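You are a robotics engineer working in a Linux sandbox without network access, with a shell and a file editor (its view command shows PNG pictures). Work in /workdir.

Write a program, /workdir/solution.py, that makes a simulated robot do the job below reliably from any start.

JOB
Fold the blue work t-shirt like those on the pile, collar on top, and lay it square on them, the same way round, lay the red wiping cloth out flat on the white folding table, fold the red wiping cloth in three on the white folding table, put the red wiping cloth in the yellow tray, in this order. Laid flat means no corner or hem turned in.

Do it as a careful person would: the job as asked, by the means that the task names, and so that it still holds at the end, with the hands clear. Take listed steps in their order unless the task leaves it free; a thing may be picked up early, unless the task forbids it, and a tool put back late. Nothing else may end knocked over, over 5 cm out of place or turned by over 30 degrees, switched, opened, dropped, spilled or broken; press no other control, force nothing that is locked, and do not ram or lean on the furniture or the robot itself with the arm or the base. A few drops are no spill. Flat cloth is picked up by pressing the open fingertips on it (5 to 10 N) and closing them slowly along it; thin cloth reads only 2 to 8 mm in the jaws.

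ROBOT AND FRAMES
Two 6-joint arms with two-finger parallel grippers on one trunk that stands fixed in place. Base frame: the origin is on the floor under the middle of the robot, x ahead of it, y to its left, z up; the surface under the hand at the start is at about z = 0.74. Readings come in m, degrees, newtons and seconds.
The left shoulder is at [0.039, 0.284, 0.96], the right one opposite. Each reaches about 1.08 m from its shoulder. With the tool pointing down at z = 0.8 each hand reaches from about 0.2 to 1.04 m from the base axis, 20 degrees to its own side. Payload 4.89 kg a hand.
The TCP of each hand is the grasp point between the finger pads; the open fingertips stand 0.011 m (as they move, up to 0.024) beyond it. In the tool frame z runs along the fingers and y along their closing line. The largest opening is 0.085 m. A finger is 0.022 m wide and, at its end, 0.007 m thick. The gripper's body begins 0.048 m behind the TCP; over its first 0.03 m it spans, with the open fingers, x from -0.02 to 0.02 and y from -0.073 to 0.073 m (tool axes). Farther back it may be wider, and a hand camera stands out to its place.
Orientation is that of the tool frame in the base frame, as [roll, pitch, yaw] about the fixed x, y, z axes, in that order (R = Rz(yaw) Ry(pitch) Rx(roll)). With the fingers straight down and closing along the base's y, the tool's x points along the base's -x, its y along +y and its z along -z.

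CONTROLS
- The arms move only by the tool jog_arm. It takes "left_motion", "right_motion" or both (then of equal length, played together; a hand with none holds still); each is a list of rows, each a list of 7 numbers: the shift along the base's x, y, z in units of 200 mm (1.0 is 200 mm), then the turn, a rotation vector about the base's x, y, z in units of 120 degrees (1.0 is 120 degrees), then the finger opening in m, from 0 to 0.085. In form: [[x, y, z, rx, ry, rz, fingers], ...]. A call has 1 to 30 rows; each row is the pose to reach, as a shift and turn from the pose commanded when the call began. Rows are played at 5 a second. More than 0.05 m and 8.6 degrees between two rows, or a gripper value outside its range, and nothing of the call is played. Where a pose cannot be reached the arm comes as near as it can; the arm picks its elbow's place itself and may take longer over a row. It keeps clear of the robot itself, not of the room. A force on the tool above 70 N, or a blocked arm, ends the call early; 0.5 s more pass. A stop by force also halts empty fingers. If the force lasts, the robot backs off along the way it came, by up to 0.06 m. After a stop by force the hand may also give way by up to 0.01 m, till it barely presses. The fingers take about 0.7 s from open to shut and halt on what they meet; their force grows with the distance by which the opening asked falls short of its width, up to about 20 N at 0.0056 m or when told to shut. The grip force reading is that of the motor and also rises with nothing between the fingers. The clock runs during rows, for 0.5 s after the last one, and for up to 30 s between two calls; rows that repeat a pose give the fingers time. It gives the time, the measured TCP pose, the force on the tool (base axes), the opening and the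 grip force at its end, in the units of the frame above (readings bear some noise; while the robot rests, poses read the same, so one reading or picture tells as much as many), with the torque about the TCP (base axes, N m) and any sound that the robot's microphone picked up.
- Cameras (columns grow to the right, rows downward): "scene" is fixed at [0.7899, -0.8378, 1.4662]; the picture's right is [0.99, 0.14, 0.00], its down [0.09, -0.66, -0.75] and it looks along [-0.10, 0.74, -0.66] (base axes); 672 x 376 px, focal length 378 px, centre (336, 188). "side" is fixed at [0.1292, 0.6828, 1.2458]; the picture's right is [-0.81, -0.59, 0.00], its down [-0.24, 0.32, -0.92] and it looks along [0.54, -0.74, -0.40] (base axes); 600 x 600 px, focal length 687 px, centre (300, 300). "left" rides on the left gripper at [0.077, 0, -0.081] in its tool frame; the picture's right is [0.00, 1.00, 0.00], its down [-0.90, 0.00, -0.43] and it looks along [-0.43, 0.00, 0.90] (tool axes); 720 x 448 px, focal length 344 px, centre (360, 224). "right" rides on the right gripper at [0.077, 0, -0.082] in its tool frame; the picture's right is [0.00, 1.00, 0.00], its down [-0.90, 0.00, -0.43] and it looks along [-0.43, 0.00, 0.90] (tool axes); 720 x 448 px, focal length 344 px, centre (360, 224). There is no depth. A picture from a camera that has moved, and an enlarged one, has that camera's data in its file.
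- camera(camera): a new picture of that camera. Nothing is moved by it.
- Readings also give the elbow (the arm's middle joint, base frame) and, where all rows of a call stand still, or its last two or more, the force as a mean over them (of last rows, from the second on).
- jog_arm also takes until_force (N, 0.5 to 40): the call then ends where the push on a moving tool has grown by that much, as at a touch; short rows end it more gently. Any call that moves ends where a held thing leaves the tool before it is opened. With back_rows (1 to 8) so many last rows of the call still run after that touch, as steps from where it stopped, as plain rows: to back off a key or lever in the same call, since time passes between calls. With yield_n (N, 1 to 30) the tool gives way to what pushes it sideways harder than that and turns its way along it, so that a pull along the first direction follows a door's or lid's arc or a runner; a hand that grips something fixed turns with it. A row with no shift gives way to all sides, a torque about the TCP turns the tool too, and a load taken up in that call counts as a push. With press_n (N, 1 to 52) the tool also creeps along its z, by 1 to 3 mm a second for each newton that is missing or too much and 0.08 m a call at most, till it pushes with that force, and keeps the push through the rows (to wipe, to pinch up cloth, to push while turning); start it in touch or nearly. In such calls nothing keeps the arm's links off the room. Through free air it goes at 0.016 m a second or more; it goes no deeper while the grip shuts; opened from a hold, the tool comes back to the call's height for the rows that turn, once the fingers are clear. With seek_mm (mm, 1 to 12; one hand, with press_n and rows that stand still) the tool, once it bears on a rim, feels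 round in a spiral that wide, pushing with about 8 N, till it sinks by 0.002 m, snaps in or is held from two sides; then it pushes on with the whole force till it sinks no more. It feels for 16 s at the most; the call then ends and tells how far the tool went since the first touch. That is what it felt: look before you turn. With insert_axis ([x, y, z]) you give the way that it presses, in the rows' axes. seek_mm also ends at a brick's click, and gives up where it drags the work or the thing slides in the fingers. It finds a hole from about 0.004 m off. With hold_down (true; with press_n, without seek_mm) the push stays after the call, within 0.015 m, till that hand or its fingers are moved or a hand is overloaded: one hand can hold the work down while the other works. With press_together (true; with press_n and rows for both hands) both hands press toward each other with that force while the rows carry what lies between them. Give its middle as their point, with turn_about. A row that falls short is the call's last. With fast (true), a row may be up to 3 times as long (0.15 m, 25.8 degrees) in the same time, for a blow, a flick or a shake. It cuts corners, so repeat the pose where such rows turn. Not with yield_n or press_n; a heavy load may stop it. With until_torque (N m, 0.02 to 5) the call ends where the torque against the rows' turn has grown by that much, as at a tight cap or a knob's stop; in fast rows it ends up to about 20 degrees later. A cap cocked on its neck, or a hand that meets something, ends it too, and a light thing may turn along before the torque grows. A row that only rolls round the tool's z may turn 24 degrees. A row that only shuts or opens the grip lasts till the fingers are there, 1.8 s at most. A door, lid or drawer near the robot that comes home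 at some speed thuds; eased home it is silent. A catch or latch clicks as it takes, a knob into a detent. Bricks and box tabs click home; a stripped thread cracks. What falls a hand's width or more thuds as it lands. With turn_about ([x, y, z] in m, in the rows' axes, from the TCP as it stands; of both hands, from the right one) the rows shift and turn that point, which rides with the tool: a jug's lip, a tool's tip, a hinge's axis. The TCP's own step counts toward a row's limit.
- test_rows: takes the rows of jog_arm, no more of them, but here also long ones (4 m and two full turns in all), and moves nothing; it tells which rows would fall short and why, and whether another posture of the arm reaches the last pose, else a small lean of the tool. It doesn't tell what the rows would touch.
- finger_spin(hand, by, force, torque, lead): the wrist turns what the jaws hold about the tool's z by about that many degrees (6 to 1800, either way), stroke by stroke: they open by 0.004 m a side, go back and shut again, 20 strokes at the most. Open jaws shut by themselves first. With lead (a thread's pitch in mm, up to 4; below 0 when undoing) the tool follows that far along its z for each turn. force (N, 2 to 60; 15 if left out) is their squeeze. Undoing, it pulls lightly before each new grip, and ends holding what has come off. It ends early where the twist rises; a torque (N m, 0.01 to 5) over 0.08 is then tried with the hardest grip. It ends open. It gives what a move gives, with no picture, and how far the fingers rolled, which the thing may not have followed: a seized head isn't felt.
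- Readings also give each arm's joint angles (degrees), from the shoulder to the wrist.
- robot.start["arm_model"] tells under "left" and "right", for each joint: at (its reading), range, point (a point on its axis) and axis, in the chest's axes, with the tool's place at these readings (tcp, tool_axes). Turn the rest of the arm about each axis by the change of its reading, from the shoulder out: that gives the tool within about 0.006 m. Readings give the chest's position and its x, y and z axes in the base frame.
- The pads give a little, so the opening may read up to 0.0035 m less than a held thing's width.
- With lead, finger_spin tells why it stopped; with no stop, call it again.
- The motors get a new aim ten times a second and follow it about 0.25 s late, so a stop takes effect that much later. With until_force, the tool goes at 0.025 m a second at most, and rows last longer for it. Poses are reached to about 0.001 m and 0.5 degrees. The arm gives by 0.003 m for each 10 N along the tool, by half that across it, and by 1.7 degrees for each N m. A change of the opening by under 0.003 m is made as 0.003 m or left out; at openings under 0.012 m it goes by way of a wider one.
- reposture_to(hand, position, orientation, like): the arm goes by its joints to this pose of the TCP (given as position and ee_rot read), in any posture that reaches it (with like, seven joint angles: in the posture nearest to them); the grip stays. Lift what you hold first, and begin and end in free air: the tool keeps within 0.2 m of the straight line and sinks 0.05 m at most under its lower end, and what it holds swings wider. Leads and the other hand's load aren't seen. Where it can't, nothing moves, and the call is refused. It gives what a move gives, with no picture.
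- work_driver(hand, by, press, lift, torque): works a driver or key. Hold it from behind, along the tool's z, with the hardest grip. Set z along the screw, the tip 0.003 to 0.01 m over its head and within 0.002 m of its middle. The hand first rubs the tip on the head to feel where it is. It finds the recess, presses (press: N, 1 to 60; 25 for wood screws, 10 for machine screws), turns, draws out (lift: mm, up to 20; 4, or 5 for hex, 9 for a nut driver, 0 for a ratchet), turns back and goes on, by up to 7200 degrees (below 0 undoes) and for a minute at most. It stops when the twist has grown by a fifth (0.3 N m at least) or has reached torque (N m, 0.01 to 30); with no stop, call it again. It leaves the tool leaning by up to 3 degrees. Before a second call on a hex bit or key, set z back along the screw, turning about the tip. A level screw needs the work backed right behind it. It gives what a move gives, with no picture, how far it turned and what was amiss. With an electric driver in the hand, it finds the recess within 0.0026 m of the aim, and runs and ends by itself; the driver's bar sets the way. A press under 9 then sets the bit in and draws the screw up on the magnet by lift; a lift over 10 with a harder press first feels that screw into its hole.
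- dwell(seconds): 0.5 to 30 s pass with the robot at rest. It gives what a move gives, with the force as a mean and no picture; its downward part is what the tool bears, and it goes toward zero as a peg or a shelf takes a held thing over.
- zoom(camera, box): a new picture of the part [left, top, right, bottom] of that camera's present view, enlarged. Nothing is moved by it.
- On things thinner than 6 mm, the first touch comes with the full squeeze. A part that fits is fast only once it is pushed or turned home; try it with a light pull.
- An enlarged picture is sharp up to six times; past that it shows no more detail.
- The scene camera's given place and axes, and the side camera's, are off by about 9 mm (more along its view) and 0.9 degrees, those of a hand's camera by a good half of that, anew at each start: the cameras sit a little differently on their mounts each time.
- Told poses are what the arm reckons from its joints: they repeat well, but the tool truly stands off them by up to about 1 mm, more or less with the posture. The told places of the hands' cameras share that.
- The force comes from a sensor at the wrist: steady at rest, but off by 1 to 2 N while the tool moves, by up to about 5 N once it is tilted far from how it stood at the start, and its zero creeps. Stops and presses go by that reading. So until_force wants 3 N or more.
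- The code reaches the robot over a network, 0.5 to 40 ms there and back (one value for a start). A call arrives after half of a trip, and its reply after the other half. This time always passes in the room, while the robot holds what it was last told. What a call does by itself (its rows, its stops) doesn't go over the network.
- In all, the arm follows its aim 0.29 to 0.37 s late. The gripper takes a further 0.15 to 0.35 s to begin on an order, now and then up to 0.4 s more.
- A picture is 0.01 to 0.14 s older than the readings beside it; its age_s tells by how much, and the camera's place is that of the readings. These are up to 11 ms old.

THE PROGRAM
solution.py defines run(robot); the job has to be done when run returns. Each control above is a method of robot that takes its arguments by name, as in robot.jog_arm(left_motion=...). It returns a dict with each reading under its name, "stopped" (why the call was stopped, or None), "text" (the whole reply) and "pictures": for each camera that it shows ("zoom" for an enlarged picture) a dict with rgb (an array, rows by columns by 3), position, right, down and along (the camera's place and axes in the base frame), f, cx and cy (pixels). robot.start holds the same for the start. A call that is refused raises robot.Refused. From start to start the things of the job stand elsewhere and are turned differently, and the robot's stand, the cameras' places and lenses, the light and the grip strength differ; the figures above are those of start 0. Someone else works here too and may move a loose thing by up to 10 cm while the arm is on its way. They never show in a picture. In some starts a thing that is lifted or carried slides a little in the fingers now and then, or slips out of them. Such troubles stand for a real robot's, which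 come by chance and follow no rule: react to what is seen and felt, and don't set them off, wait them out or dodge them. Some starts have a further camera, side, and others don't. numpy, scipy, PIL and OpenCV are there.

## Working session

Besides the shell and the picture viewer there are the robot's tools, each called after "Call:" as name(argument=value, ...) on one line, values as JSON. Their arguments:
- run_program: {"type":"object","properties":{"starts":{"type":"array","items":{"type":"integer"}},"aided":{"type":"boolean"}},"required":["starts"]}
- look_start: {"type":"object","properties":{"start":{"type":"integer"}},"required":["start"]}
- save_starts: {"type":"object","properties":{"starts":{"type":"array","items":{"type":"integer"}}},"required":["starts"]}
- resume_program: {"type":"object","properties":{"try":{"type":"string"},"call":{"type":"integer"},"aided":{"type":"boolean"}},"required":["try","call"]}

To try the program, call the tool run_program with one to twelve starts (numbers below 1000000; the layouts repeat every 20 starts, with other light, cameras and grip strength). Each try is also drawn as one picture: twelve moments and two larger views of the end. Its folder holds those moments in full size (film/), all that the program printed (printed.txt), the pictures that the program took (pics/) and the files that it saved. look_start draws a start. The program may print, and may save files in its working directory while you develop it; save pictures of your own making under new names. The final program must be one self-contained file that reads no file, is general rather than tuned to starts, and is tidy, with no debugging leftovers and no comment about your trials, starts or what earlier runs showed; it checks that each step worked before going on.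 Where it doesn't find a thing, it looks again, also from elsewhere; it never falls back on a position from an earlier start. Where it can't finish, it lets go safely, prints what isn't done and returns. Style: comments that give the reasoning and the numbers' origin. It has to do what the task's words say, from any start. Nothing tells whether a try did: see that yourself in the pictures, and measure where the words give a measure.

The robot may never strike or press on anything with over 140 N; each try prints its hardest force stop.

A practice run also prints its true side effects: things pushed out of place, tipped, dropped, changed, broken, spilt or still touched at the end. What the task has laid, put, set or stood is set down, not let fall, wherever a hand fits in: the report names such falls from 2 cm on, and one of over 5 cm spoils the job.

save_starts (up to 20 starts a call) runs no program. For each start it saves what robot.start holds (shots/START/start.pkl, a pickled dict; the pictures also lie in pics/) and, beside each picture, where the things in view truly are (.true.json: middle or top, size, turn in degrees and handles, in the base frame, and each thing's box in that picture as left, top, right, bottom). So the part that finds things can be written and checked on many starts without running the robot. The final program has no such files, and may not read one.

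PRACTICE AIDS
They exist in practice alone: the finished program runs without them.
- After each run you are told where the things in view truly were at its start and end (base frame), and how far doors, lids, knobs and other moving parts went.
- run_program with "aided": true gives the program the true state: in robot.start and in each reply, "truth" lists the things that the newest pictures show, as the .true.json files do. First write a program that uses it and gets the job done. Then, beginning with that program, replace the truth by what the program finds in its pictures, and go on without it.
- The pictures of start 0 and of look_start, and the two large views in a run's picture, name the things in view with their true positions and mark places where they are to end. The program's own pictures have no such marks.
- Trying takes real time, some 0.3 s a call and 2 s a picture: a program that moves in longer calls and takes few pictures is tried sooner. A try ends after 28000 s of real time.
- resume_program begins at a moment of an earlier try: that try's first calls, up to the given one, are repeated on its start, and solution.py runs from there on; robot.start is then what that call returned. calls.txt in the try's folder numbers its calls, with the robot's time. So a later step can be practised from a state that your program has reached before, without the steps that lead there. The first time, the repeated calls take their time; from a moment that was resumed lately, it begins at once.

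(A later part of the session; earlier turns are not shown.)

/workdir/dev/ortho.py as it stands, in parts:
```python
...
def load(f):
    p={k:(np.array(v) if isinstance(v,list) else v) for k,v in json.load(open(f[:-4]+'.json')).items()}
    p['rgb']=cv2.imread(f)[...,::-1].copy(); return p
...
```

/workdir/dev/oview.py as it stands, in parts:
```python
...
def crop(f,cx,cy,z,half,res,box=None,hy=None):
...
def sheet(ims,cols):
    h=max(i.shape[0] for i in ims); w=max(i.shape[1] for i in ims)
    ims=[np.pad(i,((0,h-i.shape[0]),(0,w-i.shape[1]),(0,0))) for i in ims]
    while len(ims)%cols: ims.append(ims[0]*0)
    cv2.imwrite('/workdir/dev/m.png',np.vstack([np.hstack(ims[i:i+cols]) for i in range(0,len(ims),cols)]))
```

Call:
run_program(starts=[240,241,242,243,247,248,249,250,251,252,254,255], aided=true)

```text
start 240: the program ran to its end; ended at 364 s after 153 calls; force stops 1, the hardest at 70 N; side effects: none; picture: runs/087_start240/film.png
truly, at the start (base frame, m): blue work t-shirt middle [0.668, 0.21, 0.742], its own corners (two of the hem, then the upper outer ends) [[0.301, 0.459, 0.742], [0.301, -0.039, 0.742], [0.85, -0.152, 0.741], [0.85, 0.572, 0.741]], the middle of its top edge [0.982, 0.21, 0.742], 100% lying open; red wiping cloth middle [0.533, -0.16, 0.756], its own corners [[0.472, -0.106, 0.741], [0.426, -0.196, 0.741], [0.664, -0.199, 0.741], [0.529, -0.052, 0.741]], 34% lying open; white folding table top [0.655, 0.212, 0.74], turned 90.0 degrees; wiper tray top [0.839, -0.328, 0.744], turned -83.0 degrees; yellow tray middle [0.839, -0.328, 0.755], turned -83.0 degrees; green lead middle [0.521, -0.56, 0.743]; green plug middle [0.411, -0.528, 0.747], turned 90.0 degrees
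truly, at the end (base frame, m): blue work t-shirt middle [0.459, 0.647, 0.791], its own corners (two of the hem, then the upper outer ends) [[0.597, 0.71, 0.783], [0.607, 0.605, 0.787], [0.529, 0.633, 0.784], [0.54, 0.652, 0.801]], the middle of its top edge [0.635, 0.654, 0.781], 28% lying open; red wiping cloth middle [0.83, -0.323, 0.748], its own corners [[0.699, -0.393, 0.745], [0.962, -0.374, 0.747], [0.95, -0.264, 0.761], [0.695, -0.292, 0.754]], 38% lying open; white folding table top [0.655, 0.212, 0.74], turned 90.0 degrees; wiper tray top [0.832, -0.332, 0.744], turned -84.0 degrees; folded blue t-shirt middle [0.483, 0.64, 0.769], turned -87.0 degrees; folded blue t-shirt middle [0.488, 0.646, 0.75], turned -90.0 degrees

start 241: the program ran to its end; ended at 370 s after 169 calls; force stops 2, the hardest at 117 N; side effects: none; picture: runs/087_start241/film.png
truly, at the start (base frame, m): blue work t-shirt middle [0.618, 0.11, 0.742], its own corners (two of the hem, then the upper outer ends) [[0.251, 0.359, 0.742], [0.251, -0.139, 0.742], [0.8, -0.252, 0.741], [0.8, 0.472, 0.741]], the middle of its top edge [0.932, 0.11, 0.742], 100% lying open; red wiping cloth middle [0.483, -0.26, 0.756], its own corners [[0.422, -0.206, 0.741], [0.376, -0.296, 0.741], [0.614, -0.299, 0.741], [0.479, -0.152, 0.741]], 34% lying open; white folding table top [0.605, 0.112, 0.74], turned 90.0 degrees; wiper tray top [0.688, -0.458, 0.744], turned -86.0 degrees; yellow tray middle [0.688, -0.458, 0.755], turned -86.0 degrees
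truly, at the end (base frame, m): blue work t-shirt middle [0.427, 0.562, 0.79], its own corners (two of the hem, then the upper outer ends) [[0.57, 0.632, 0.788], [0.577, 0.509, 0.786], [0.526, 0.533, 0.785], [0.509, 0.56, 0.796]], the middle of its top edge [0.605, 0.573, 0.781], 29% lying open; red wiping cloth middle [0.469, 0.103, 0.749], its own corners [[0.343, 0.217, 0.746], [0.403, -0.039, 0.741], [0.58, 0.015, 0.749], [0.538, 0.215, 0.799]], 58% lying open; white folding table top [0.605, 0.112, 0.74], turned 90.0 degrees; wiper tray top [0.688, -0.458, 0.744], turned -86.0 degrees; folded blue t-shirt middle [0.445, 0.553, 0.769], turned -89.0 degrees; folded blue t-shirt middle [0.45, 0.557, 0.75], turned -91.0 degrees
Stopped: stopped in row 3 (right hand): the force on the tool passed its limit at 117 N (the readings are from after the stop); the commanded pose is now the measured one
tidy_cloth:1323 | move:188
Not done: fold the wiping cloth in three
Not done: put the wiping cloth in the tray

start 242: the program ran to its end; ended at 361 s after 158 calls; force stops 1, the hardest at 70 N; side effects: none; picture: runs/087_start242/film.png
truly, at the start (base frame, m): blue work t-shirt middle [0.618, 0.16, 0.742], its own corners (two of the hem, then the upper outer ends) [[0.251, 0.409, 0.742], [0.251, -0.089, 0.742], [0.801, -0.202, 0.741], [0.8, 0.522, 0.741]], the middle of its top edge [0.931, 0.16, 0.742], 100% lying open; red wiping cloth middle [0.482, -0.21, 0.757], its own corners [[0.422, -0.155, 0.741], [0.376, -0.246, 0.741], [0.614, -0.257, 0.773], [0.478, -0.1, 0.741]], 33% lying open; white folding table top [0.605, 0.163, 0.74], turned 90.0 degrees; wiper tray top [0.755, -0.345, 0.744], turned -90.0 degrees; yellow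 tray middle [0.755, -0.345, 0.755], turned -90.0 degrees; green lead middle [0.471, -0.61, 0.743]; green plug middle [0.361, -0.578, 0.747], turned 90.0 degrees
truly, at the end (base frame, m): blue work t-shirt middle [0.416, 0.555, 0.792], its own corners (two of the hem, then the upper outer ends) [[0.566, 0.646, 0.786], [0.568, 0.52, 0.786], [0.489, 0.565, 0.788], [0.488, 0.52, 0.792]], the middle of its top edge [0.595, 0.564, 0.781], 28% lying open; red wiping cloth middle [0.44, 0.061, 0.746], its own corners [[0.487, -0.056, 0.75], [0.47, 0.2, 0.742], [0.404, 0.182, 0.741], [0.419, -0.076, 0.741]], 34% lying open; white folding table top [0.605, 0.163, 0.74], turned 90.0 degrees; wiper tray top [0.755, -0.345, 0.744], turned -90.0 degrees; folded blue t-shirt middle [0.437, 0.55, 0.769], turned -86.0 degrees; folded blue t-shirt middle [0.442, 0.554, 0.75], turned -89.0 degrees
Stopped: stopped in row 2 (right hand): the force on the tool passed its limit at 70 N (the readings are from after the stop); the commanded pose is now the measured one
tidy_cloth:1322 | smooth_strip:1188 | stroke_apart:238 | lift_off:226 | move:188
Not done: fold the wiping cloth in three
Not done: put the wiping cloth in the tray

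start 243: the program ran to its end; ended at 279 s after 115 calls; force stops 2, the hardest at 87 N; side effects: wiper is still touched; picture: runs/087_start243/film.png
truly, at the start (base frame, m): blue work t-shirt middle [0.668, 0.26, 0.742], its own corners (two of the hem, then the upper outer ends) [[0.301, 0.509, 0.742], [0.301, 0.011, 0.742], [0.85, -0.102, 0.741], [0.85, 0.622, 0.741]], the middle of its top edge [0.981, 0.26, 0.742], 100% lying open; red wiping cloth middle [0.532, -0.11, 0.757], its own corners [[0.472, -0.055, 0.741], [0.426, -0.146, 0.741], [0.664, -0.157, 0.773], [0.528, 0.0, 0.741]], 33% lying open; white folding table top [0.655, 0.263, 0.74], turned 90.0 degrees; wiper tray top [0.805, -0.245, 0.744], turned -90.0 degrees; yellow tray middle [0.805, -0.245, 0.755], turned -90.0 degrees; folded blue t-shirt middle [0.503, 0.711, 0.769], turned -88.0 degrees; folded blue t-shirt middle [0.508, 0.717, 0.75], turned -91.0 degrees
truly, at the end (base frame, m): blue work t-shirt middle [0.49, 0.711, 0.791], its own corners (two of the hem, then the upper outer ends) [[0.636, 0.774, 0.788], [0.64, 0.672, 0.786], [0.567, 0.684, 0.784], [0.571, 0.677, 0.803]], the middle of its top edge [0.664, 0.722, 0.781], 28% lying open; red wiping cloth middle [0.443, 0.137, 0.783], its own corners [[0.354, 0.261, 0.741], [0.395, 0.0, 0.742], [0.485, 0.011, 0.831], [0.503, 0.215, 0.829]], 41% lying open; white folding table top [0.655, 0.263, 0.74], turned 90.0 degrees; wiper tray top [0.805, -0.245, 0.744], turned -90.0 degrees
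Stopped: stopped in row 3 (right hand): the force on the tool passed its limit at 82 N (the readings are from after the stop); the commanded pose is now the measured one
tidy_cloth:1323 | move:188
Not done: fold the wiping cloth in three
Not done: put the wiping cloth in the tray

start 247: the program ran to its end; ended at 370 s after 156 calls; force stops 1, the hardest at 70 N; side effects: none; picture: runs/087_start247/film.png
truly, at the start (base frame, m): blue work t-shirt middle [0.618, 0.21, 0.742], its own corners (two of the hem, then the upper outer ends) [[0.251, 0.459, 0.742], [0.251, -0.039, 0.742], [0.8, -0.152, 0.741], [0.8, 0.572, 0.741]], the middle of its top edge [0.932, 0.21, 0.742], 100% lying open; red wiping cloth middle [0.482, -0.16, 0.757], its own corners [[0.422, -0.105, 0.741], [0.376, -0.196, 0.741], [0.614, -0.207, 0.773], [0.478, -0.05, 0.741]], 33% lying open; white folding table top [0.605, 0.212, 0.74], turned 90.0 degrees; wiper tray top [0.755, -0.295, 0.744], turned -90.0 degrees; yellow tray middle [0.755, -0.295, 0.755], turned -90.0 degrees
truly, at the end (base frame, m): blue work t-shirt middle [0.416, 0.646, 0.79], its own corners (two of the hem, then the upper outer ends) [[0.555, 0.741, 0.785], [0.565, 0.616, 0.785], [0.506, 0.642, 0.784], [0.499, 0.622, 0.795]], the middle of its top edge [0.591, 0.676, 0.781], 29% lying open; red wiping cloth middle [0.753, -0.288, 0.748], its own corners [[0.877, -0.25, 0.765], [0.624, -0.268, 0.761], [0.625, -0.328, 0.745], [0.882, -0.33, 0.745]], 35% lying open; white folding table top [0.605, 0.212, 0.74], turned 90.0 degrees; wiper tray top [0.755, -0.298, 0.744], turned -90.0 degrees; folded blue t-shirt middle [0.436, 0.643, 0.769], turned -84.0 degrees; folded blue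 t-shirt middle [0.441, 0.646, 0.75], turned -86.0 degrees; yellow tray middle [0.755, -0.298, 0.755], turned -90.0 degrees

start 248: the program ran to its end; ended at 281 s after 121 calls; force stops 2, the hardest at 106 N; side effects: none; picture: runs/087_start248/film.png
truly, at the start (base frame, m): blue work t-shirt middle [0.618, 0.06, 0.742], its own corners (two of the hem, then the upper outer ends) [[0.251, 0.309, 0.742], [0.251, -0.189, 0.742], [0.801, -0.302, 0.741], [0.8, 0.422, 0.741]], the middle of its top edge [0.931, 0.06, 0.742], 100% lying open; red wiping cloth middle [0.482, -0.31, 0.757], its own corners [[0.422, -0.255, 0.741], [0.376, -0.346, 0.741], [0.614, -0.357, 0.773], [0.478, -0.2, 0.741]], 33% lying open; white folding table top [0.605, 0.063, 0.74], turned 90.0 degrees; wiper tray top [0.755, -0.445, 0.744], turned -90.0 degrees; yellow tray middle [0.755, -0.445, 0.755], turned -90.0 degrees; green plug middle [0.361, -0.678, 0.747], turned 90.0 degrees; green lead middle [0.471, -0.71, 0.743]; folded blue t-shirt middle [0.445, 0.474, 0.769], turned -86.0 degrees; folded blue t-shirt middle [0.45, 0.481, 0.75], turned -89.0 degrees; green plug middle [0.361, -0.742, 0.747], turned 90.0 degrees
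truly, at the end (base frame, m): blue work t-shirt middle [0.413, 0.479, 0.791], its own corners (two of the hem, then the upper outer ends) [[0.549, 0.566, 0.784], [0.569, 0.447, 0.783], [0.482, 0.501, 0.788], [0.494, 0.458, 0.791]], the middle of its top edge [0.586, 0.49, 0.781], 28% lying open; red wiping cloth middle [0.425, 0.084, 0.75], its own corners [[0.384, 0.207, 0.741], [0.426, -0.05, 0.743], [0.437, -0.011, 0.745], [0.436, 0.157, 0.748]], 32% lying open; white folding table top [0.605, 0.063, 0.74], turned 90.0 degrees; wiper tray top [0.755, -0.445, 0.744], turned -90.0 degrees; folded blue t-shirt middle [0.434, 0.471, 0.769], turned -86.0 degrees; folded blue t-shirt middle [0.439, 0.476, 0.75], turned -88.0 degrees
Stopped: stopped in row 4 (right hand): the force on the tool passed its limit at 106 N (the readings are from after the stop); the commanded pose is now the measured one
tidy_cloth:1323 | move:188
Not done: fold the wiping cloth in three
Not done: put the wiping cloth in the tray

start 249: the program ran to its end; ended at 383 s after 166 calls; force stops 2, the hardest at 110 N; side effects: wiper is still touched; picture: runs/087_start249/film.png
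truly, at the start (base frame, m): blue work t-shirt middle [0.568, 0.11, 0.742], its own corners (two of the hem, then the upper outer ends) [[0.201, 0.359, 0.742], [0.201, -0.139, 0.742], [0.751, -0.252, 0.741], [0.75, 0.472, 0.741]], the middle of its top edge [0.881, 0.11, 0.742], 100% lying open; red wiping cloth middle [0.433, -0.259, 0.756], its own corners [[0.372, -0.206, 0.741], [0.326, -0.296, 0.741], [0.564, -0.299, 0.741], [0.429, -0.152, 0.741]], 34% lying open; white folding table top [0.555, 0.113, 0.74], turned 90.0 degrees; wiper tray top [0.762, -0.474, 0.744], turned 5.0 degrees; yellow tray middle [0.762, -0.474, 0.755], turned 5.0 degrees; green lead middle [0.421, -0.66, 0.743]
truly, at the end (base frame, m): blue work t-shirt middle [0.366, 0.53, 0.791], its own corners (two of the hem, then the upper outer ends) [[0.513, 0.608, 0.786], [0.518, 0.484, 0.786], [0.443, 0.548, 0.784], [0.444, 0.48, 0.795]], the middle of its top edge [0.542, 0.538, 0.781], 28% lying open; red wiping cloth middle [0.387, 0.087, 0.799], its own corners [[0.408, -0.027, 0.774], [0.417, 0.191, 0.801], [0.32, 0.21, 0.741], [0.378, -0.041, 0.741]], 27% lying open; white folding table top [0.555, 0.113, 0.74], turned 90.0 degrees; wiper tray top [0.762, -0.474, 0.744], turned 5.0 degrees; folded blue t-shirt middle [0.386, 0.527, 0.769], turned -88.0 degrees; folded blue t-shirt middle [0.391, 0.532, 0.75], turned -90.0 degrees
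Stopped: stopped in row 4 (right hand): the force on the tool passed its limit at 110 N (the readings are from after the stop); the commanded pose is now the measured one
tidy_cloth:1323 | move:188
Not done: fold the wiping cloth in three
Not done: put the wiping cloth in the tray

start 250: the program ran to its end; ended at 298 s after 130 calls; force stops 1, the hardest at 83 N; side effects: none; picture: runs/087_start250/film.png
truly, at the start (base frame, m): blue work t-shirt middle [0.668, 0.16, 0.742], its own corners (two of the hem, then the upper outer ends) [[0.301, 0.409, 0.742], [0.301, -0.089, 0.742], [0.85, -0.202, 0.741], [0.85, 0.522, 0.741]], the middle of its top edge [0.982, 0.16, 0.742], 100% lying open; red wiping cloth middle [0.532, -0.21, 0.757], its own corners [[0.472, -0.155, 0.741], [0.426, -0.246, 0.741], [0.664, -0.257, 0.773], [0.528, -0.1, 0.741]], 33% lying open; white folding table top [0.655, 0.162, 0.74], turned 90.0 degrees; wiper tray top [0.805, -0.345, 0.744], turned -90.0 degrees; yellow tray middle [0.805, -0.345, 0.755], turned -90.0 degrees
truly, at the end (base frame, m): blue work t-shirt middle [0.458, 0.57, 0.791], its own corners (two of the hem, then the upper outer ends) [[0.604, 0.651, 0.786], [0.594, 0.546, 0.79], [0.548, 0.547, 0.785], [0.536, 0.53, 0.798]], the middle of its top edge [0.632, 0.605, 0.781], 28% lying open; red wiping cloth middle [0.464, 0.064, 0.748], its own corners [[0.493, -0.061, 0.741], [0.589, 0.11, 0.741], [0.414, 0.197, 0.741], [0.407, -0.063, 0.741]], 40% lying open; white folding table top [0.655, 0.162, 0.74], turned 90.0 degrees; wiper tray top [0.805, -0.345, 0.744], turned -90.0 degrees; folded blue t-shirt middle [0.48, 0.567, 0.769], turned -85.0 degrees; folded blue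 t-shirt middle [0.485, 0.571, 0.75], turned -87.0 degrees
Not done: fold the wiping cloth in three
Not done: put the wiping cloth in the tray

start 251: the program ran to its end; ended at 351 s after 147 calls; force stops 2, the hardest at 87 N; side effects: wiper is still touched; picture: runs/087_start251/film.png
truly, at the start (base frame, m): blue work t-shirt middle [0.568, 0.16, 0.742], its own corners (two of the hem, then the upper outer ends) [[0.201, 0.409, 0.742], [0.201, -0.089, 0.742], [0.751, -0.202, 0.741], [0.75, 0.522, 0.741]], the middle of its top edge [0.881, 0.16, 0.742], 100% lying open; red wiping cloth middle [0.433, -0.209, 0.756], its own corners [[0.372, -0.156, 0.741], [0.326, -0.246, 0.741], [0.564, -0.249, 0.741], [0.429, -0.102, 0.741]], 34% lying open; white folding table top [0.555, 0.163, 0.74], turned 90.0 degrees; wiper tray top [0.735, -0.417, 0.744], turned -94.0 degrees; yellow tray middle [0.735, -0.417, 0.755], turned -94.0 degrees; green lead middle [0.421, -0.61, 0.743]
truly, at the end (base frame, m): blue work t-shirt middle [0.377, 0.607, 0.791], its own corners (two of the hem, then the upper outer ends) [[0.516, 0.705, 0.784], [0.519, 0.582, 0.785], [0.465, 0.62, 0.784], [0.463, 0.572, 0.8]], the middle of its top edge [0.558, 0.626, 0.781], 28% lying open; red wiping cloth middle [0.439, 0.087, 0.786], its own corners [[0.355, 0.21, 0.741], [0.397, -0.051, 0.741], [0.49, -0.044, 0.852], [0.503, 0.204, 0.852]], 39% lying open; white folding table top [0.555, 0.163, 0.74], turned 90.0 degrees; wiper tray top [0.735, -0.417, 0.744], turned -94.0 degrees
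Stopped: stopped in row 3 (right hand): the force on the tool passed its limit at 82 N (the readings are from after the stop); the commanded pose is now the measured one
tidy_cloth:1323 | move:188
Not done: fold the wiping cloth in three
Not done: put the wiping cloth in the tray

start 252: the program ran to its end; ended at 336 s after 146 calls; force stops 2, the hardest at 105 N; side effects: none; picture: runs/087_start252/film.png
truly, at the start (base frame, m): blue work t-shirt middle [0.718, 0.21, 0.742], its own corners (two of the hem, then the upper outer ends) [[0.351, 0.459, 0.742], [0.351, -0.039, 0.742], [0.9, -0.152, 0.741], [0.9, 0.572, 0.741]], the middle of its top edge [1.032, 0.21, 0.742], 100% lying open; red wiping cloth middle [0.582, -0.16, 0.757], its own corners [[0.522, -0.105, 0.741], [0.476, -0.196, 0.741], [0.714, -0.207, 0.773], [0.578, -0.05, 0.741]], 33% lying open; white folding table top [0.705, 0.212, 0.74], turned 90.0 degrees; wiper tray top [0.855, -0.295, 0.744], turned -90.0 degrees; yellow tray middle [0.855, -0.295, 0.755], turned -90.0 degrees; folded blue t-shirt middle [0.539, 0.655, 0.769], turned -90.0 degrees; folded blue t-shirt middle [0.545, 0.661, 0.75], turned -93.0 degrees; green plug middle [0.461, -0.528, 0.747], turned 90.0 degrees; green lead middle [0.571, -0.56, 0.743]
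truly, at the end (base frame, m): blue work t-shirt middle [0.528, 0.655, 0.79], its own corners (two of the hem, then the upper outer ends) [[0.684, 0.72, 0.784], [0.676, 0.628, 0.785], [0.602, 0.667, 0.784], [0.605, 0.595, 0.793]], the middle of its top edge [0.705, 0.66, 0.781], 27% lying open; red wiping cloth middle [0.527, 0.074, 0.749], its own corners [[0.473, 0.203, 0.741], [0.474, -0.057, 0.741], [0.563, -0.054, 0.741], [0.571, 0.179, 0.781]], 36% lying open; white folding table top [0.705, 0.212, 0.74], turned 90.0 degrees; wiper tray top [0.855, -0.295, 0.744], turned -90.0 degrees
Stopped: stopped in row 3 (right hand): the force on the tool passed its limit at 105 N (the readings are from after the stop); the commanded pose is now the measured one
tidy_cloth:1323 | move:188
Not done: fold the wiping cloth in three
Not done: put the wiping cloth in the tray

start 254: the program ran to its end; ended at 628 s after 271 calls; force stops 2, the hardest at 89 N; side effects: none; picture: runs/087_start254/film.png
truly, at the start (base frame, m): blue work t-shirt middle [0.718, 0.16, 0.742], its own corners (two of the hem, then the upper outer ends) [[0.351, 0.409, 0.742], [0.351, -0.089, 0.742], [0.9, -0.202, 0.741], [0.9, 0.522, 0.741]], the middle of its top edge [1.032, 0.16, 0.742], 100% lying open; red wiping cloth middle [0.583, -0.21, 0.756], its own corners [[0.522, -0.156, 0.741], [0.476, -0.246, 0.741], [0.714, -0.249, 0.741], [0.579, -0.102, 0.741]], 34% lying open; white folding table top [0.705, 0.162, 0.74], turned 90.0 degrees; wiper tray top [0.883, -0.418, 0.744], turned 87.0 degrees; folded blue t-shirt middle [0.555, 0.613, 0.769], turned -89.0 degrees; folded blue t-shirt middle [0.56, 0.619, 0.75], turned -92.0 degrees; yellow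 tray middle [0.883, -0.418, 0.755], turned 87.0 degrees
truly, at the end (base frame, m): blue work t-shirt middle [0.536, 0.612, 0.791], its own corners (two of the hem, then the upper outer ends) [[0.692, 0.713, 0.785], [0.681, 0.575, 0.784], [0.621, 0.641, 0.787], [0.614, 0.58, 0.795]], the middle of its top edge [0.706, 0.615, 0.781], 28% lying open; red wiping cloth middle [0.5, 0.049, 0.751], its own corners [[0.595, 0.047, 0.759], [0.522, -0.035, 0.744], [0.432, -0.062, 0.741], [0.43, 0.202, 0.754]], 50% lying open; white folding table top [0.705, 0.162, 0.74], turned 90.0 degrees; wiper tray top [0.883, -0.418, 0.744], turned 87.0 degrees
Stopped: stopped in row 3 (left hand): the force on the tool passed its limit at 70 N (the readings are from after the stop); the commanded pose is now the measured one
tidy_cloth:1323 | move:188
Not done: fold the wiping cloth in three
Not done: put the wiping cloth in the tray

start 255: the program ran to its end; ended at 742 s after 338 calls; force stops 0; side effects: none; picture: runs/087_start255/film.png
truly, at the start (base frame, m): blue work t-shirt middle [0.668, 0.21, 0.742], its own corners (two of the hem, then the upper outer ends) [[0.301, 0.459, 0.742], [0.301, -0.039, 0.742], [0.85, -0.152, 0.741], [0.85, 0.572, 0.741]], the middle of its top edge [0.982, 0.21, 0.742], 100% lying open; red wiping cloth middle [0.533, -0.16, 0.756], its own corners [[0.472, -0.106, 0.741], [0.426, -0.196, 0.741], [0.664, -0.199, 0.741], [0.529, -0.052, 0.741]], 34% lying open; white folding table top [0.655, 0.212, 0.74], turned 90.0 degrees; wiper tray top [0.847, -0.373, 0.744], turned 18.0 degrees; yellow tray middle [0.847, -0.373, 0.755], turned 18.0 degrees
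truly, at the end (base frame, m): blue work t-shirt middle [0.508, 0.664, 0.79], its own corners (two of the hem, then the upper outer ends) [[0.656, 0.744, 0.787], [0.658, 0.633, 0.786], [0.598, 0.657, 0.784], [0.583, 0.613, 0.793]], the middle of its top edge [0.684, 0.679, 0.781], 28% lying open; red wiping cloth middle [0.857, -0.378, 0.748], its own corners [[0.858, -0.241, 0.751], [0.943, -0.484, 0.75], [0.855, -0.522, 0.748], [0.761, -0.279, 0.745]], 37% lying open; white folding table top [0.655, 0.212, 0.74], turned 90.0 degrees; wiper tray top [0.848, -0.374, 0.744], turned 18.0 degrees; folded blue t-shirt middle [0.526, 0.652, 0.769], turned -89.0 degrees; folded blue t-shirt middle [0.531, 0.656, 0.75], turned -92.0 degrees
```

```bash
cd /workdir; for s in 242 241 252; do echo == $s; tail -14 runs/087_start$s/log.txt | cut -c1-250; done; python3 dev/cl.py runs/087_*
```

```text
== 242
333.8 real   5 rows  6 l [0.404 0.166 0.867] err 0.001 F [0.5, 0.1, -1.1] gap 0.0353 r [ 0.392 -0.017  0.868] err 0.000 F [-0.7, 0.1, -1.4] gap 0.0347   
336.1 real   2 rows  8 l [0.5  0.35 0.99] err 0.001 F [-0.4, -0.8, 0.0] gap 0.0848   
340.7 real   5 rows 20 r [0.471 0.092 1.158] err 0.001 F [2.2, 0.2, 0.4] gap 0.0851   
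   TRUTH red wipin centre [0.45, 0.069, 0.749] own_corners [[0.484, -0.066, 0.751], [0.501, 0.194, 0.75], [0.423, 0.197, 0.741], [0.425, -0.066, 0.741]] corners [[0.401, -0.051, 0.743], [0.484, -0.066, 0.751], [0.514, 0.184, 0.741], [0.414, 0.205, 0.
cloth [0.452 0.069] area 0.0236 box -4. 0.1 0.267 fill 0.878 shade 0 corners 1.8 2.9 3.1 4.1
smooth
346.3 real   7 rows 20 l [0.456 0.133 0.769] err 0.000 F [-0.5, -0.4, 1.2] gap 0.0487 r [0.447 0.005 0.769] err 0.000 F [-0.1, -0.7, 0.5] gap 0.0493   
347.4 real   3 rows  2 l [0.456 0.133 0.749] err 0.000 F [-0.4, -0.3, 1.9] gap 0.0487 r [0.448 0.005 0.749] err 0.001 F [0.2, -0.8, -0.2] gap 0.0493   
349.1 real   6 rows  5 l [0.456 0.133 0.748] err 0.002 F [-0.5, -0.5, 2.2] gap 0.0487 r [0.448 0.005 0.743] err 0.006 F [0.5, 0.1, 2.3] gap 0.0493 {'press_n': 4, 'insert_axis': [0, 0, -1]}  
353.0 real  20 rows 13 l [0.46  0.19  0.744] err 0.017 F [-4.4, -57.2, 2.7] gap 0.0507 r [ 0.444 -0.05   0.743] err 0.018 F [3.8, 57.3, 4.2] gap 0.0487 {'press_n': 4, 'insert_axis': [0, 0, -1]}  
353.9 real   5 rows  3 l [0.46  0.193 0.748] err 0.095 F [-0.5, -0.5, 1.3] gap 0.0512 r [ 0.442 -0.051  0.747] err 0.097 F [-0.7, -1.4, 0.1] gap 0.0493  stopped in row 2 (right hand): the force on the tool passed its limit at 70 N (the readings are f
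errors {'left': [0.00722, -0.00349, -0.00408, 0.00604, 0.00445, 0.01167], 'right': [-0.00154, -0.00115, 0.00526, -0.00109, 0.00525, -0.00825]}
355.4 real   4 rows  4 l [0.46  0.193 0.747] err 0.001 F [-0.8, -0.4, 0.9] gap 0.0512 r [ 0.442 -0.051  0.747] err 0.001 F [-0.1, -1.1, 0.4] gap 0.0493 {'until_force': 40}  ['stops so far: 1, the hardest at 70 N']
360.9 real   8 rows  3 l [0.425 0.212 0.861] err 0.001 F [0.1, -0.4, 0.6] gap 0.0512 r [ 0.413 -0.079  0.86 ] err 0.001 F [-0.7, -1.2, 0.0] gap 0.0493 {'until_force': 40}  ['stops so far: 1, the hardest at 70 N']
== 241
348.9 real   3 rows  7 l [0.5   0.341 0.99 ] err 0.001 F [0.3, -0.4, 0.2] gap 0.0851   
353.4 real   5 rows 19 r [0.477 0.085 1.157] err 0.000 F [-0.5, 0.7, -0.4] gap 0.0847   
   TRUTH red wipin centre [0.449, 0.058, 0.743] own_corners [[0.391, 0.189, 0.746], [0.39, -0.074, 0.741], [0.497, -0.07, 0.755], [0.497, 0.189, 0.749]] corners [[0.391, 0.189, 0.746], [0.39, -0.074, 0.741], [0.499, -0.076, 0.743], [0.497, 0.192, 0.7
cloth [0.445 0.059] area 0.0284 box -0.5 0.11 0.268 fill 0.964 shade 0 corners 0.8 1.1 1.2 1.9
smooth
358.7 real   6 rows 19 l [0.446 0.122 0.769] err 0.000 F [0.8, 0.4, 0.4] gap 0.0498 r [ 0.444 -0.004  0.769] err 0.001 F [-0.6, -0.9, 0.2] gap 0.0502   
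359.8 real   2 rows  2 l [0.446 0.122 0.749] err 0.001 F [0.5, 0.3, 0.2] gap 0.0498 r [ 0.443 -0.006  0.749] err 0.001 F [-1.0, -0.4, -0.7] gap 0.0502   
361.4 real   5 rows  5 l [0.445 0.123 0.743] err 0.006 F [0.8, 0.1, 0.2] gap 0.0498 r [ 0.443 -0.006  0.743] err 0.007 F [-1.5, -0.7, 3.1] gap 0.0502 {'press_n': 4, 'insert_axis': [0, 0, -1]}  
363.5 real  10 rows 13 l [0.446 0.132 0.742] err 0.064 F [0.7, -13.5, 0.6] gap 0.0490 r [ 0.442 -0.013  0.743] err 0.067 F [-0.6, 12.2, -1.2] gap 0.0498 {'press_n': 4, 'insert_axis': [0, 0, -1]} stopped in row 8 (left hand): the force on the tool pas
364.8 real   5 rows  3 l [0.445 0.132 0.842] err 0.001 F [0.6, -11.3, -0.5] gap 0.0490 r [ 0.442 -0.013  0.843] err 0.001 F [-0.8, 10.9, -2.0] gap 0.0498   ['stops so far: 1, the hardest at 91 N']
365.9 real   4 rows  6 l [0.454 0.158 0.872] err 0.222 F [0.8, 1.3, 0.6] gap 0.0676  stopped in row 3 (right hand): the force on the tool passed its limit at 117 N (the readings are from after the stop); the commanded pose is now the measured one ['s
errors {'left': [-0.00221, -0.00072, -0.0009, 0.00048, 0.00128, 0.00014], 'right': [0.00105, -0.00015, 0.00403, -0.00481, -0.00359, -0.00224]}
367.8 real   5 rows  4 l [0.455 0.159 0.872] err 0.001 F [1.1, 0.5, 0.2] gap 0.0851 r [0.442 0.008 0.851] err 0.002 F [-0.6, -0.9, -1.2] gap 0.0502 {'until_force': 40}  ['stops so far: 2, the hardest at 117 N']
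370.1 real   3 rows  1 l [0.421 0.181 0.872] err 0.001 F [1.2, 0.4, 0.5] gap 0.0851 r [ 0.415 -0.022  0.859] err 0.001 F [-1.2, -1.1, -0.7] gap 0.0502 {'until_force': 40}  ['stops so far: 2, the hardest at 117 N']
== 252
314.0 real   2 rows  7 l [0.501 0.397 0.99 ] err 0.001 F [0.1, -0.6, 0.2] gap 0.0852   
318.5 real   4 rows 19 r [0.52  0.057 1.161] err 0.000 F [-0.6, 0.0, 0.1] gap 0.0848   
   TRUTH red wipin centre [0.512, 0.052, 0.745] own_corners [[0.462, 0.18, 0.741], [0.467, -0.078, 0.741], [0.542, -0.079, 0.762], [0.548, 0.181, 0.747]] corners [[0.462, 0.18, 0.741], [0.461, -0.078, 0.742], [0.559, -0.08, 0.742], [0.553, 0.187, 0.7
cloth [0.51  0.051] area 0.0244 box -0.5 0.096 0.268 fill 0.951 shade 0 corners 0.9 1.0 1.1 1.4
smooth
323.1 real   5 rows 19 l [0.51  0.114 0.77 ] err 0.001 F [-0.3, 0.1, 0.2] gap 0.0504 r [ 0.509 -0.013  0.768] err 0.001 F [-0.2, -0.2, -1.3] gap 0.0499   
324.1 real   3 rows  2 l [0.511 0.116 0.749] err 0.001 F [-0.8, 0.9, 0.6] gap 0.0504 r [ 0.509 -0.013  0.749] err 0.000 F [-0.1, -0.3, -0.4] gap 0.0499   
325.8 real   7 rows  5 l [0.511 0.116 0.745] err 0.003 F [-0.5, 0.0, 0.7] gap 0.0504 r [ 0.509 -0.013  0.742] err 0.007 F [-1.2, 0.1, 2.2] gap 0.0499 {'press_n': 4, 'insert_axis': [0, 0, -1]}  
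328.4 real  15 rows 13 l [0.508 0.139 0.743] err 0.051 F [-0.8, -13.4, -0.2] gap 0.0504 r [ 0.505 -0.035  0.744] err 0.052 F [-0.2, 14.4, -0.9] gap 0.0499 {'press_n': 4, 'insert_axis': [0, 0, -1]} stopped in row 11 (right hand): the force on the tool
329.6 real   5 rows  3 l [0.509 0.139 0.842] err 0.001 F [-1.0, -16.0, -0.6] gap 0.0504 r [ 0.506 -0.035  0.843] err 0.002 F [-0.1, 15.8, -2.1] gap 0.0499   ['stops so far: 1, the hardest at 79 N']
330.7 real   5 rows  7 l [0.502 0.163 0.868] err 0.265 F [-0.9, -16.4, -2.6] gap 0.0653  stopped in row 3 (right hand): the force on the tool passed its limit at 105 N (the readings are from after the stop); the commanded pose is now the measured one
errors {'left': [0.00301, -0.00848, 0.00475, 0.00826, 0.00298, -0.00831], 'right': [0.00109, -0.0024, 0.00517, -0.00137, -0.00372, 0.00728]}
333.4 real   8 rows  4 l [0.501 0.157 0.866] err 0.006 F [-0.3, 0.2, -0.4] gap 0.0852 r [ 0.505 -0.015  0.849] err 0.006 F [-0.6, 0.0, -1.6] gap 0.0499 {'until_force': 40}  ['stops so far: 2, the hardest at 105 N']
335.7 real   2 rows  1 l [0.469 0.188 0.869] err 0.011 F [-0.3, 0.5, -0.1] gap 0.0852 r [ 0.475 -0.042  0.86 ] err 0.001 F [-0.4, 0.2, -1.3] gap 0.0499 {'until_force': 40}  ['stops so far: 2, the hardest at 105 N']
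start240 v12 249 L-20 696 S 747c1.9(14) S 759c3.9(13) S 760c2.2(10) R-10 757c4.5(12) 289f98 S 288f95 288f95 g5/5 g5/5 276f93
start241 v6 245 L-17 625 S 710 S 743c2.4(10) S 743c1.9(9) L+18 749c3.7(23) S 750c3.2(24) S 751c3.2(25) S 751c3.6(25) B-1 752c1.9(10) R6 753c2.0(9) 284f96 S
start242 v12 244 378 L+23 656 S 688 S 692 S 689 L-21 615 S 746c1.2(31) S 757c2.2(14) R86 756c2.6(15) 236f88 S
start243 v6 243 433 L-15 748c2.2(7) S 759c1.7(5) R-10 752c2.0(7) 288f97 S
start247 v12 242 432 L+23 741c1.1(19) S 748c1.1(14) R81 750c1.1(13) 265f95 S 259f91 259f91 g6/7 g5/4 247f94
start248 v12 243 440 L+24 548 S 751c2.1(7) R-76 750c1.4(8) 272f98 S
start249 v6 247 L-18 586 S 619 S 647 S 665 <turn> R86 669 L+20 709 S 754c1.8(8) R82 749c2.1(13) R5 752c2.2(10) 288f95 S
start250 v12 241 318 L+18 368 L-21 658 S 749c1.1(11) R85 747c1.2(10) 267f96 S 285f63
start251 v6 245 L-19 697 S 737c2.8(29) S 743c3.0(31) S 746c2.8(29) L+18 720 S 747c1.7(6) R0 745c1.9(7) 282f98 S
start252 v6 244 385 L-16 512 S 548 S 540 S 580 L+18 704 S 764c1.4(4) 244f95 S
start254 v6 244 L-17 602 S 685 S 740c3.1(12) S 739c3.1(12) L+17 740c4.1(6) S 742c4.6(7) S 747c4.6(7) S 745c4.3(7) B1 751c4.7(6) L-18 719 S 754c2.4(8) S 754c3.3(9) S 753c3.0(8) B1 759c3.1(5) L+17 681 S 757c2.4(5) S 760c2.8(6) S 760c2.5(6) B1 761c2.7(4) <flip> L+18 623 S 629 S 634 L-17 700 S 754c1.2(7) R-13 747c1.3(13) 285f97 S
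start255 v12 248 L-17 701 S 744c3.6(58) S 753c4.6(51) S 754c4.6(54) L+17 684 S 719 S 755c3.8(57) S 754c3.7(57) B-1 758c4.0(53) L-17 689 S 757c4.3(55) S 756c3.5(57) S 760c4.3(55) B-1 762c4.3(54) <flip> L-17 587 S 609 S 604 L+18 718 S 764c3.6(16) S 763c3.9(24) S 763c3.5(23) B1 764c3.1(27) B-1 767c5.1(27) L-17 739c3.3(35) S 761c3.2(28) S 761c3.4(28) S 762c3.8(28) B1 769c2.3(20) R-1 764c3.0(22) 286f98 S 280f95 280f95 g7/6 g5/5 263f92
```

```bash
cd /workdir; for d in runs/087_*; do echo -n "$d "; awk '/^before/{f=1} f&&/press_n.: 4/{n++; if(n==2){print; getline; print; exit}}' $d/log.txt | sed -E 's/.*rows +[0-9]+ //; s/\{.*//; s/gap [0-9.]+//g' | tr '\n' '|'; echo; done; grep -h '^square' runs/087_*/log.txt | tr '\n' ' '; cat > dev/stk.py <<'E'
import sys,glob,re; sys.path.insert(0,'/workdir/dev')
from oview import *
ims=[]
for d in sys.argv[2:]:
    L=open(d+'/log.txt').read()
    b=list(map(float,re.findall(r'before \[ *([-\d.]+) +([-\d.]+) *\] ([-\d.]+)',L)[-1]))
    fs=[f for f in sorted(glob.glob(d+'/pics/*left.png')) if np.hypot(*(load(f)['position'][:2]-b[:2]))<0.006]
    for f in fs[-2:]: ims.append(crop(f,b[0]+0.003,b[1],0.79,0.21,0.00135,(0.366,0.286,b[2]),0.175))
sheet(ims,int(sys.argv[1]))
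E
python3 dev/stk.py 6 runs/087_*; python3 dev/pleat.py runs/087_*
```

```text
runs/087_start240 l [0.589 0.531 0.776] err 0.002 F [1.1, -2.6, 3.2]  r [0.598 0.321 0.791] err 0.001 F [1.5, 1.7, 3.8]  |l [0.589 0.532 0.876] err 0.000 F [0.8, 0.0, 0.6]  r [0.597 0.321 0.891] err 0.000 F [1.4, 1.3, 3.7]    |
runs/087_start241 l [0.585 0.479 0.777] err 0.004 F [1.9, -9.6, 4.1]  r [0.601 0.275 0.787] err 0.003 F [-2.9, 3.6, 3.7]  |l [0.585 0.482 0.876] err 0.003 F [0.6, -0.1, -0.5]  r [0.602 0.273 0.884] err 0.004 F [-2.2, -2.3, -1.9]    |
runs/087_start242 l [0.58  0.481 0.777] err 0.003 F [0.5, -6.1, 2.8]  r [0.596 0.275 0.787] err 0.002 F [-1.7, 2.2, 3.9]  |l [0.58  0.483 0.876] err 0.002 F [-0.3, 0.0, 0.3]  r [0.597 0.273 0.886] err 0.002 F [-1.3, -3.1, 1.3]    |
runs/087_start243 l [0.588 0.583 0.776] err 0.004 F [-0.3, -12.4, 4.1]  r [0.598 0.38  0.785] err 0.003 F [1.9, 9.4, 2.3]  |l [0.588 0.587 0.875] err 0.004 F [-0.7, -0.8, -0.8]  r [0.599 0.377 0.884] err 0.003 F [2.1, 1.3, -0.4]    |
runs/087_start247 l [0.574 0.524 0.776] err 0.005 F [2.4, -13.2, 3.8]  r [0.607 0.326 0.787] err 0.005 F [-1.1, 12.8, 5.2]  |l [0.573 0.53  0.875] err 0.005 F [0.0, -0.2, -0.5]  r [0.609 0.321 0.885] err 0.005 F [0.7, 0.5, 0.8]    |
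runs/087_start248 l [0.581 0.483 0.776] err 0.003 F [1.0, -12.0, 3.9]  r [0.593 0.28  0.785] err 0.004 F [-1.7, 10.1, 4.0]  |l [0.581 0.487 0.874] err 0.004 F [-0.8, -0.5, -0.9]  r [0.593 0.276 0.884] err 0.004 F [-0.5, -0.4, -0.5]    |
runs/087_start249 l [0.583 0.474 0.777] err 0.004 F [1.0, -11.1, 3.8]  r [0.599 0.271 0.787] err 0.004 F [-2.6, 11.8, 4.2]  |l [0.583 0.478 0.875] err 0.004 F [-0.2, -0.2, -0.9]  r [0.6   0.268 0.885] err 0.004 F [-1.9, 1.4, 0.6]    |
runs/087_start250 l [0.582 0.489 0.776] err 0.005 F [-0.2, -15.7, 4.9]  r [0.601 0.29  0.784] err 0.005 F [0.9, 13.9, 3.5]  |l [0.582 0.495 0.874] err 0.006 F [-0.8, 0.3, -2.0]  r [0.603 0.285 0.881] err 0.006 F [1.6, -0.3, -1.9]    |
runs/087_start251 l [0.579 0.475 0.778] err 0.003 F [1.7, -7.2, 3.1]  r [0.605 0.27  0.785] err 0.003 F [-1.7, 2.1, 1.6]  |l [0.579 0.477 0.876] err 0.003 F [0.6, -0.2, -1.2]  r [0.605 0.269 0.885] err 0.002 F [-0.9, -2.2, -0.6]    |
runs/087_start252 l [0.612 0.536 0.776] err 0.005 F [0.2, -14.4, 5.9]  r [0.618 0.335 0.784] err 0.005 F [1.0, 13.5, 1.6]  |l [0.613 0.542 0.875] err 0.006 F [-0.5, 0.1, -0.7]  r [0.619 0.331 0.88 ] err 0.006 F [0.5, 1.0, -2.8]    |
runs/087_start254 l [0.631 0.541 0.777] err 0.004 F [-0.2, -8.9, 4.6]  r [0.631 0.336 0.785] err 0.002 F [-1.2, 5.7, 2.1]  |l [0.631 0.544 0.876] err 0.004 F [-0.2, -0.3, 0.2]  r [0.631 0.334 0.884] err 0.002 F [-1.8, -0.7, -1.1]    |
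runs/087_start255 l [0.588 0.531 0.775] err 0.003 F [0.2, -10.1, 4.2]  r [0.601 0.326 0.787] err 0.002 F [-1.1, 7.2, 3.8]  |l [0.588 0.534 0.874] err 0.003 F [-0.7, 0.1, -1.0]  r [0.602 0.324 0.884] err 0.003 F [0.2, 0.1, 0.6]    |
square 0.012 square 0.01 square 0.012 square 0.014 square 0.01 square 0.018 square 0.009 square 0.013 square 0.014 square 0.017 square 0.015 square 0.018 087_start240 strip 272 top 288 spread 62 inset 74 print 5242 W 269 285 292 max 146
087_start241 strip 280 top 274 spread 66 inset 75 print 5177 W 269 284 293 max 149
087_start242 strip 268 top 276 spread 60 inset 74 print 5191 W 267 287 287 max 149
087_start243 strip 276 top 288 spread 66 inset 73 print 4948 W 273 285 286 max 151
087_start247 strip 270 top 278 spread 61 inset 74 print 5154 W 266 286 297 max 148
087_start248 strip 284 top 290 spread 67 inset 75 print 5003 W 271 293 291 max 156
087_start249 strip 272 top 278 spread 61 inset 75 print 5056 W 257 282 294 max 149
087_start250 strip 272 top 276 spread 62 inset 74 print 5143 W 265 284 290 max 153
087_start251 strip 272 top 276 spread 63 inset 73 print 5115 W 263 278 281 max 149
087_start252 strip 270 top 274 spread 62 inset 73 print 5190 W 265 278 289 max 156
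087_start254 strip 272 top 274 spread 62 inset 75 print 5327 W 264 291 300 max 155
087_start255 strip 274 top 272 spread 62 inset 75 print 5131 W 261 279 296 max 163
```

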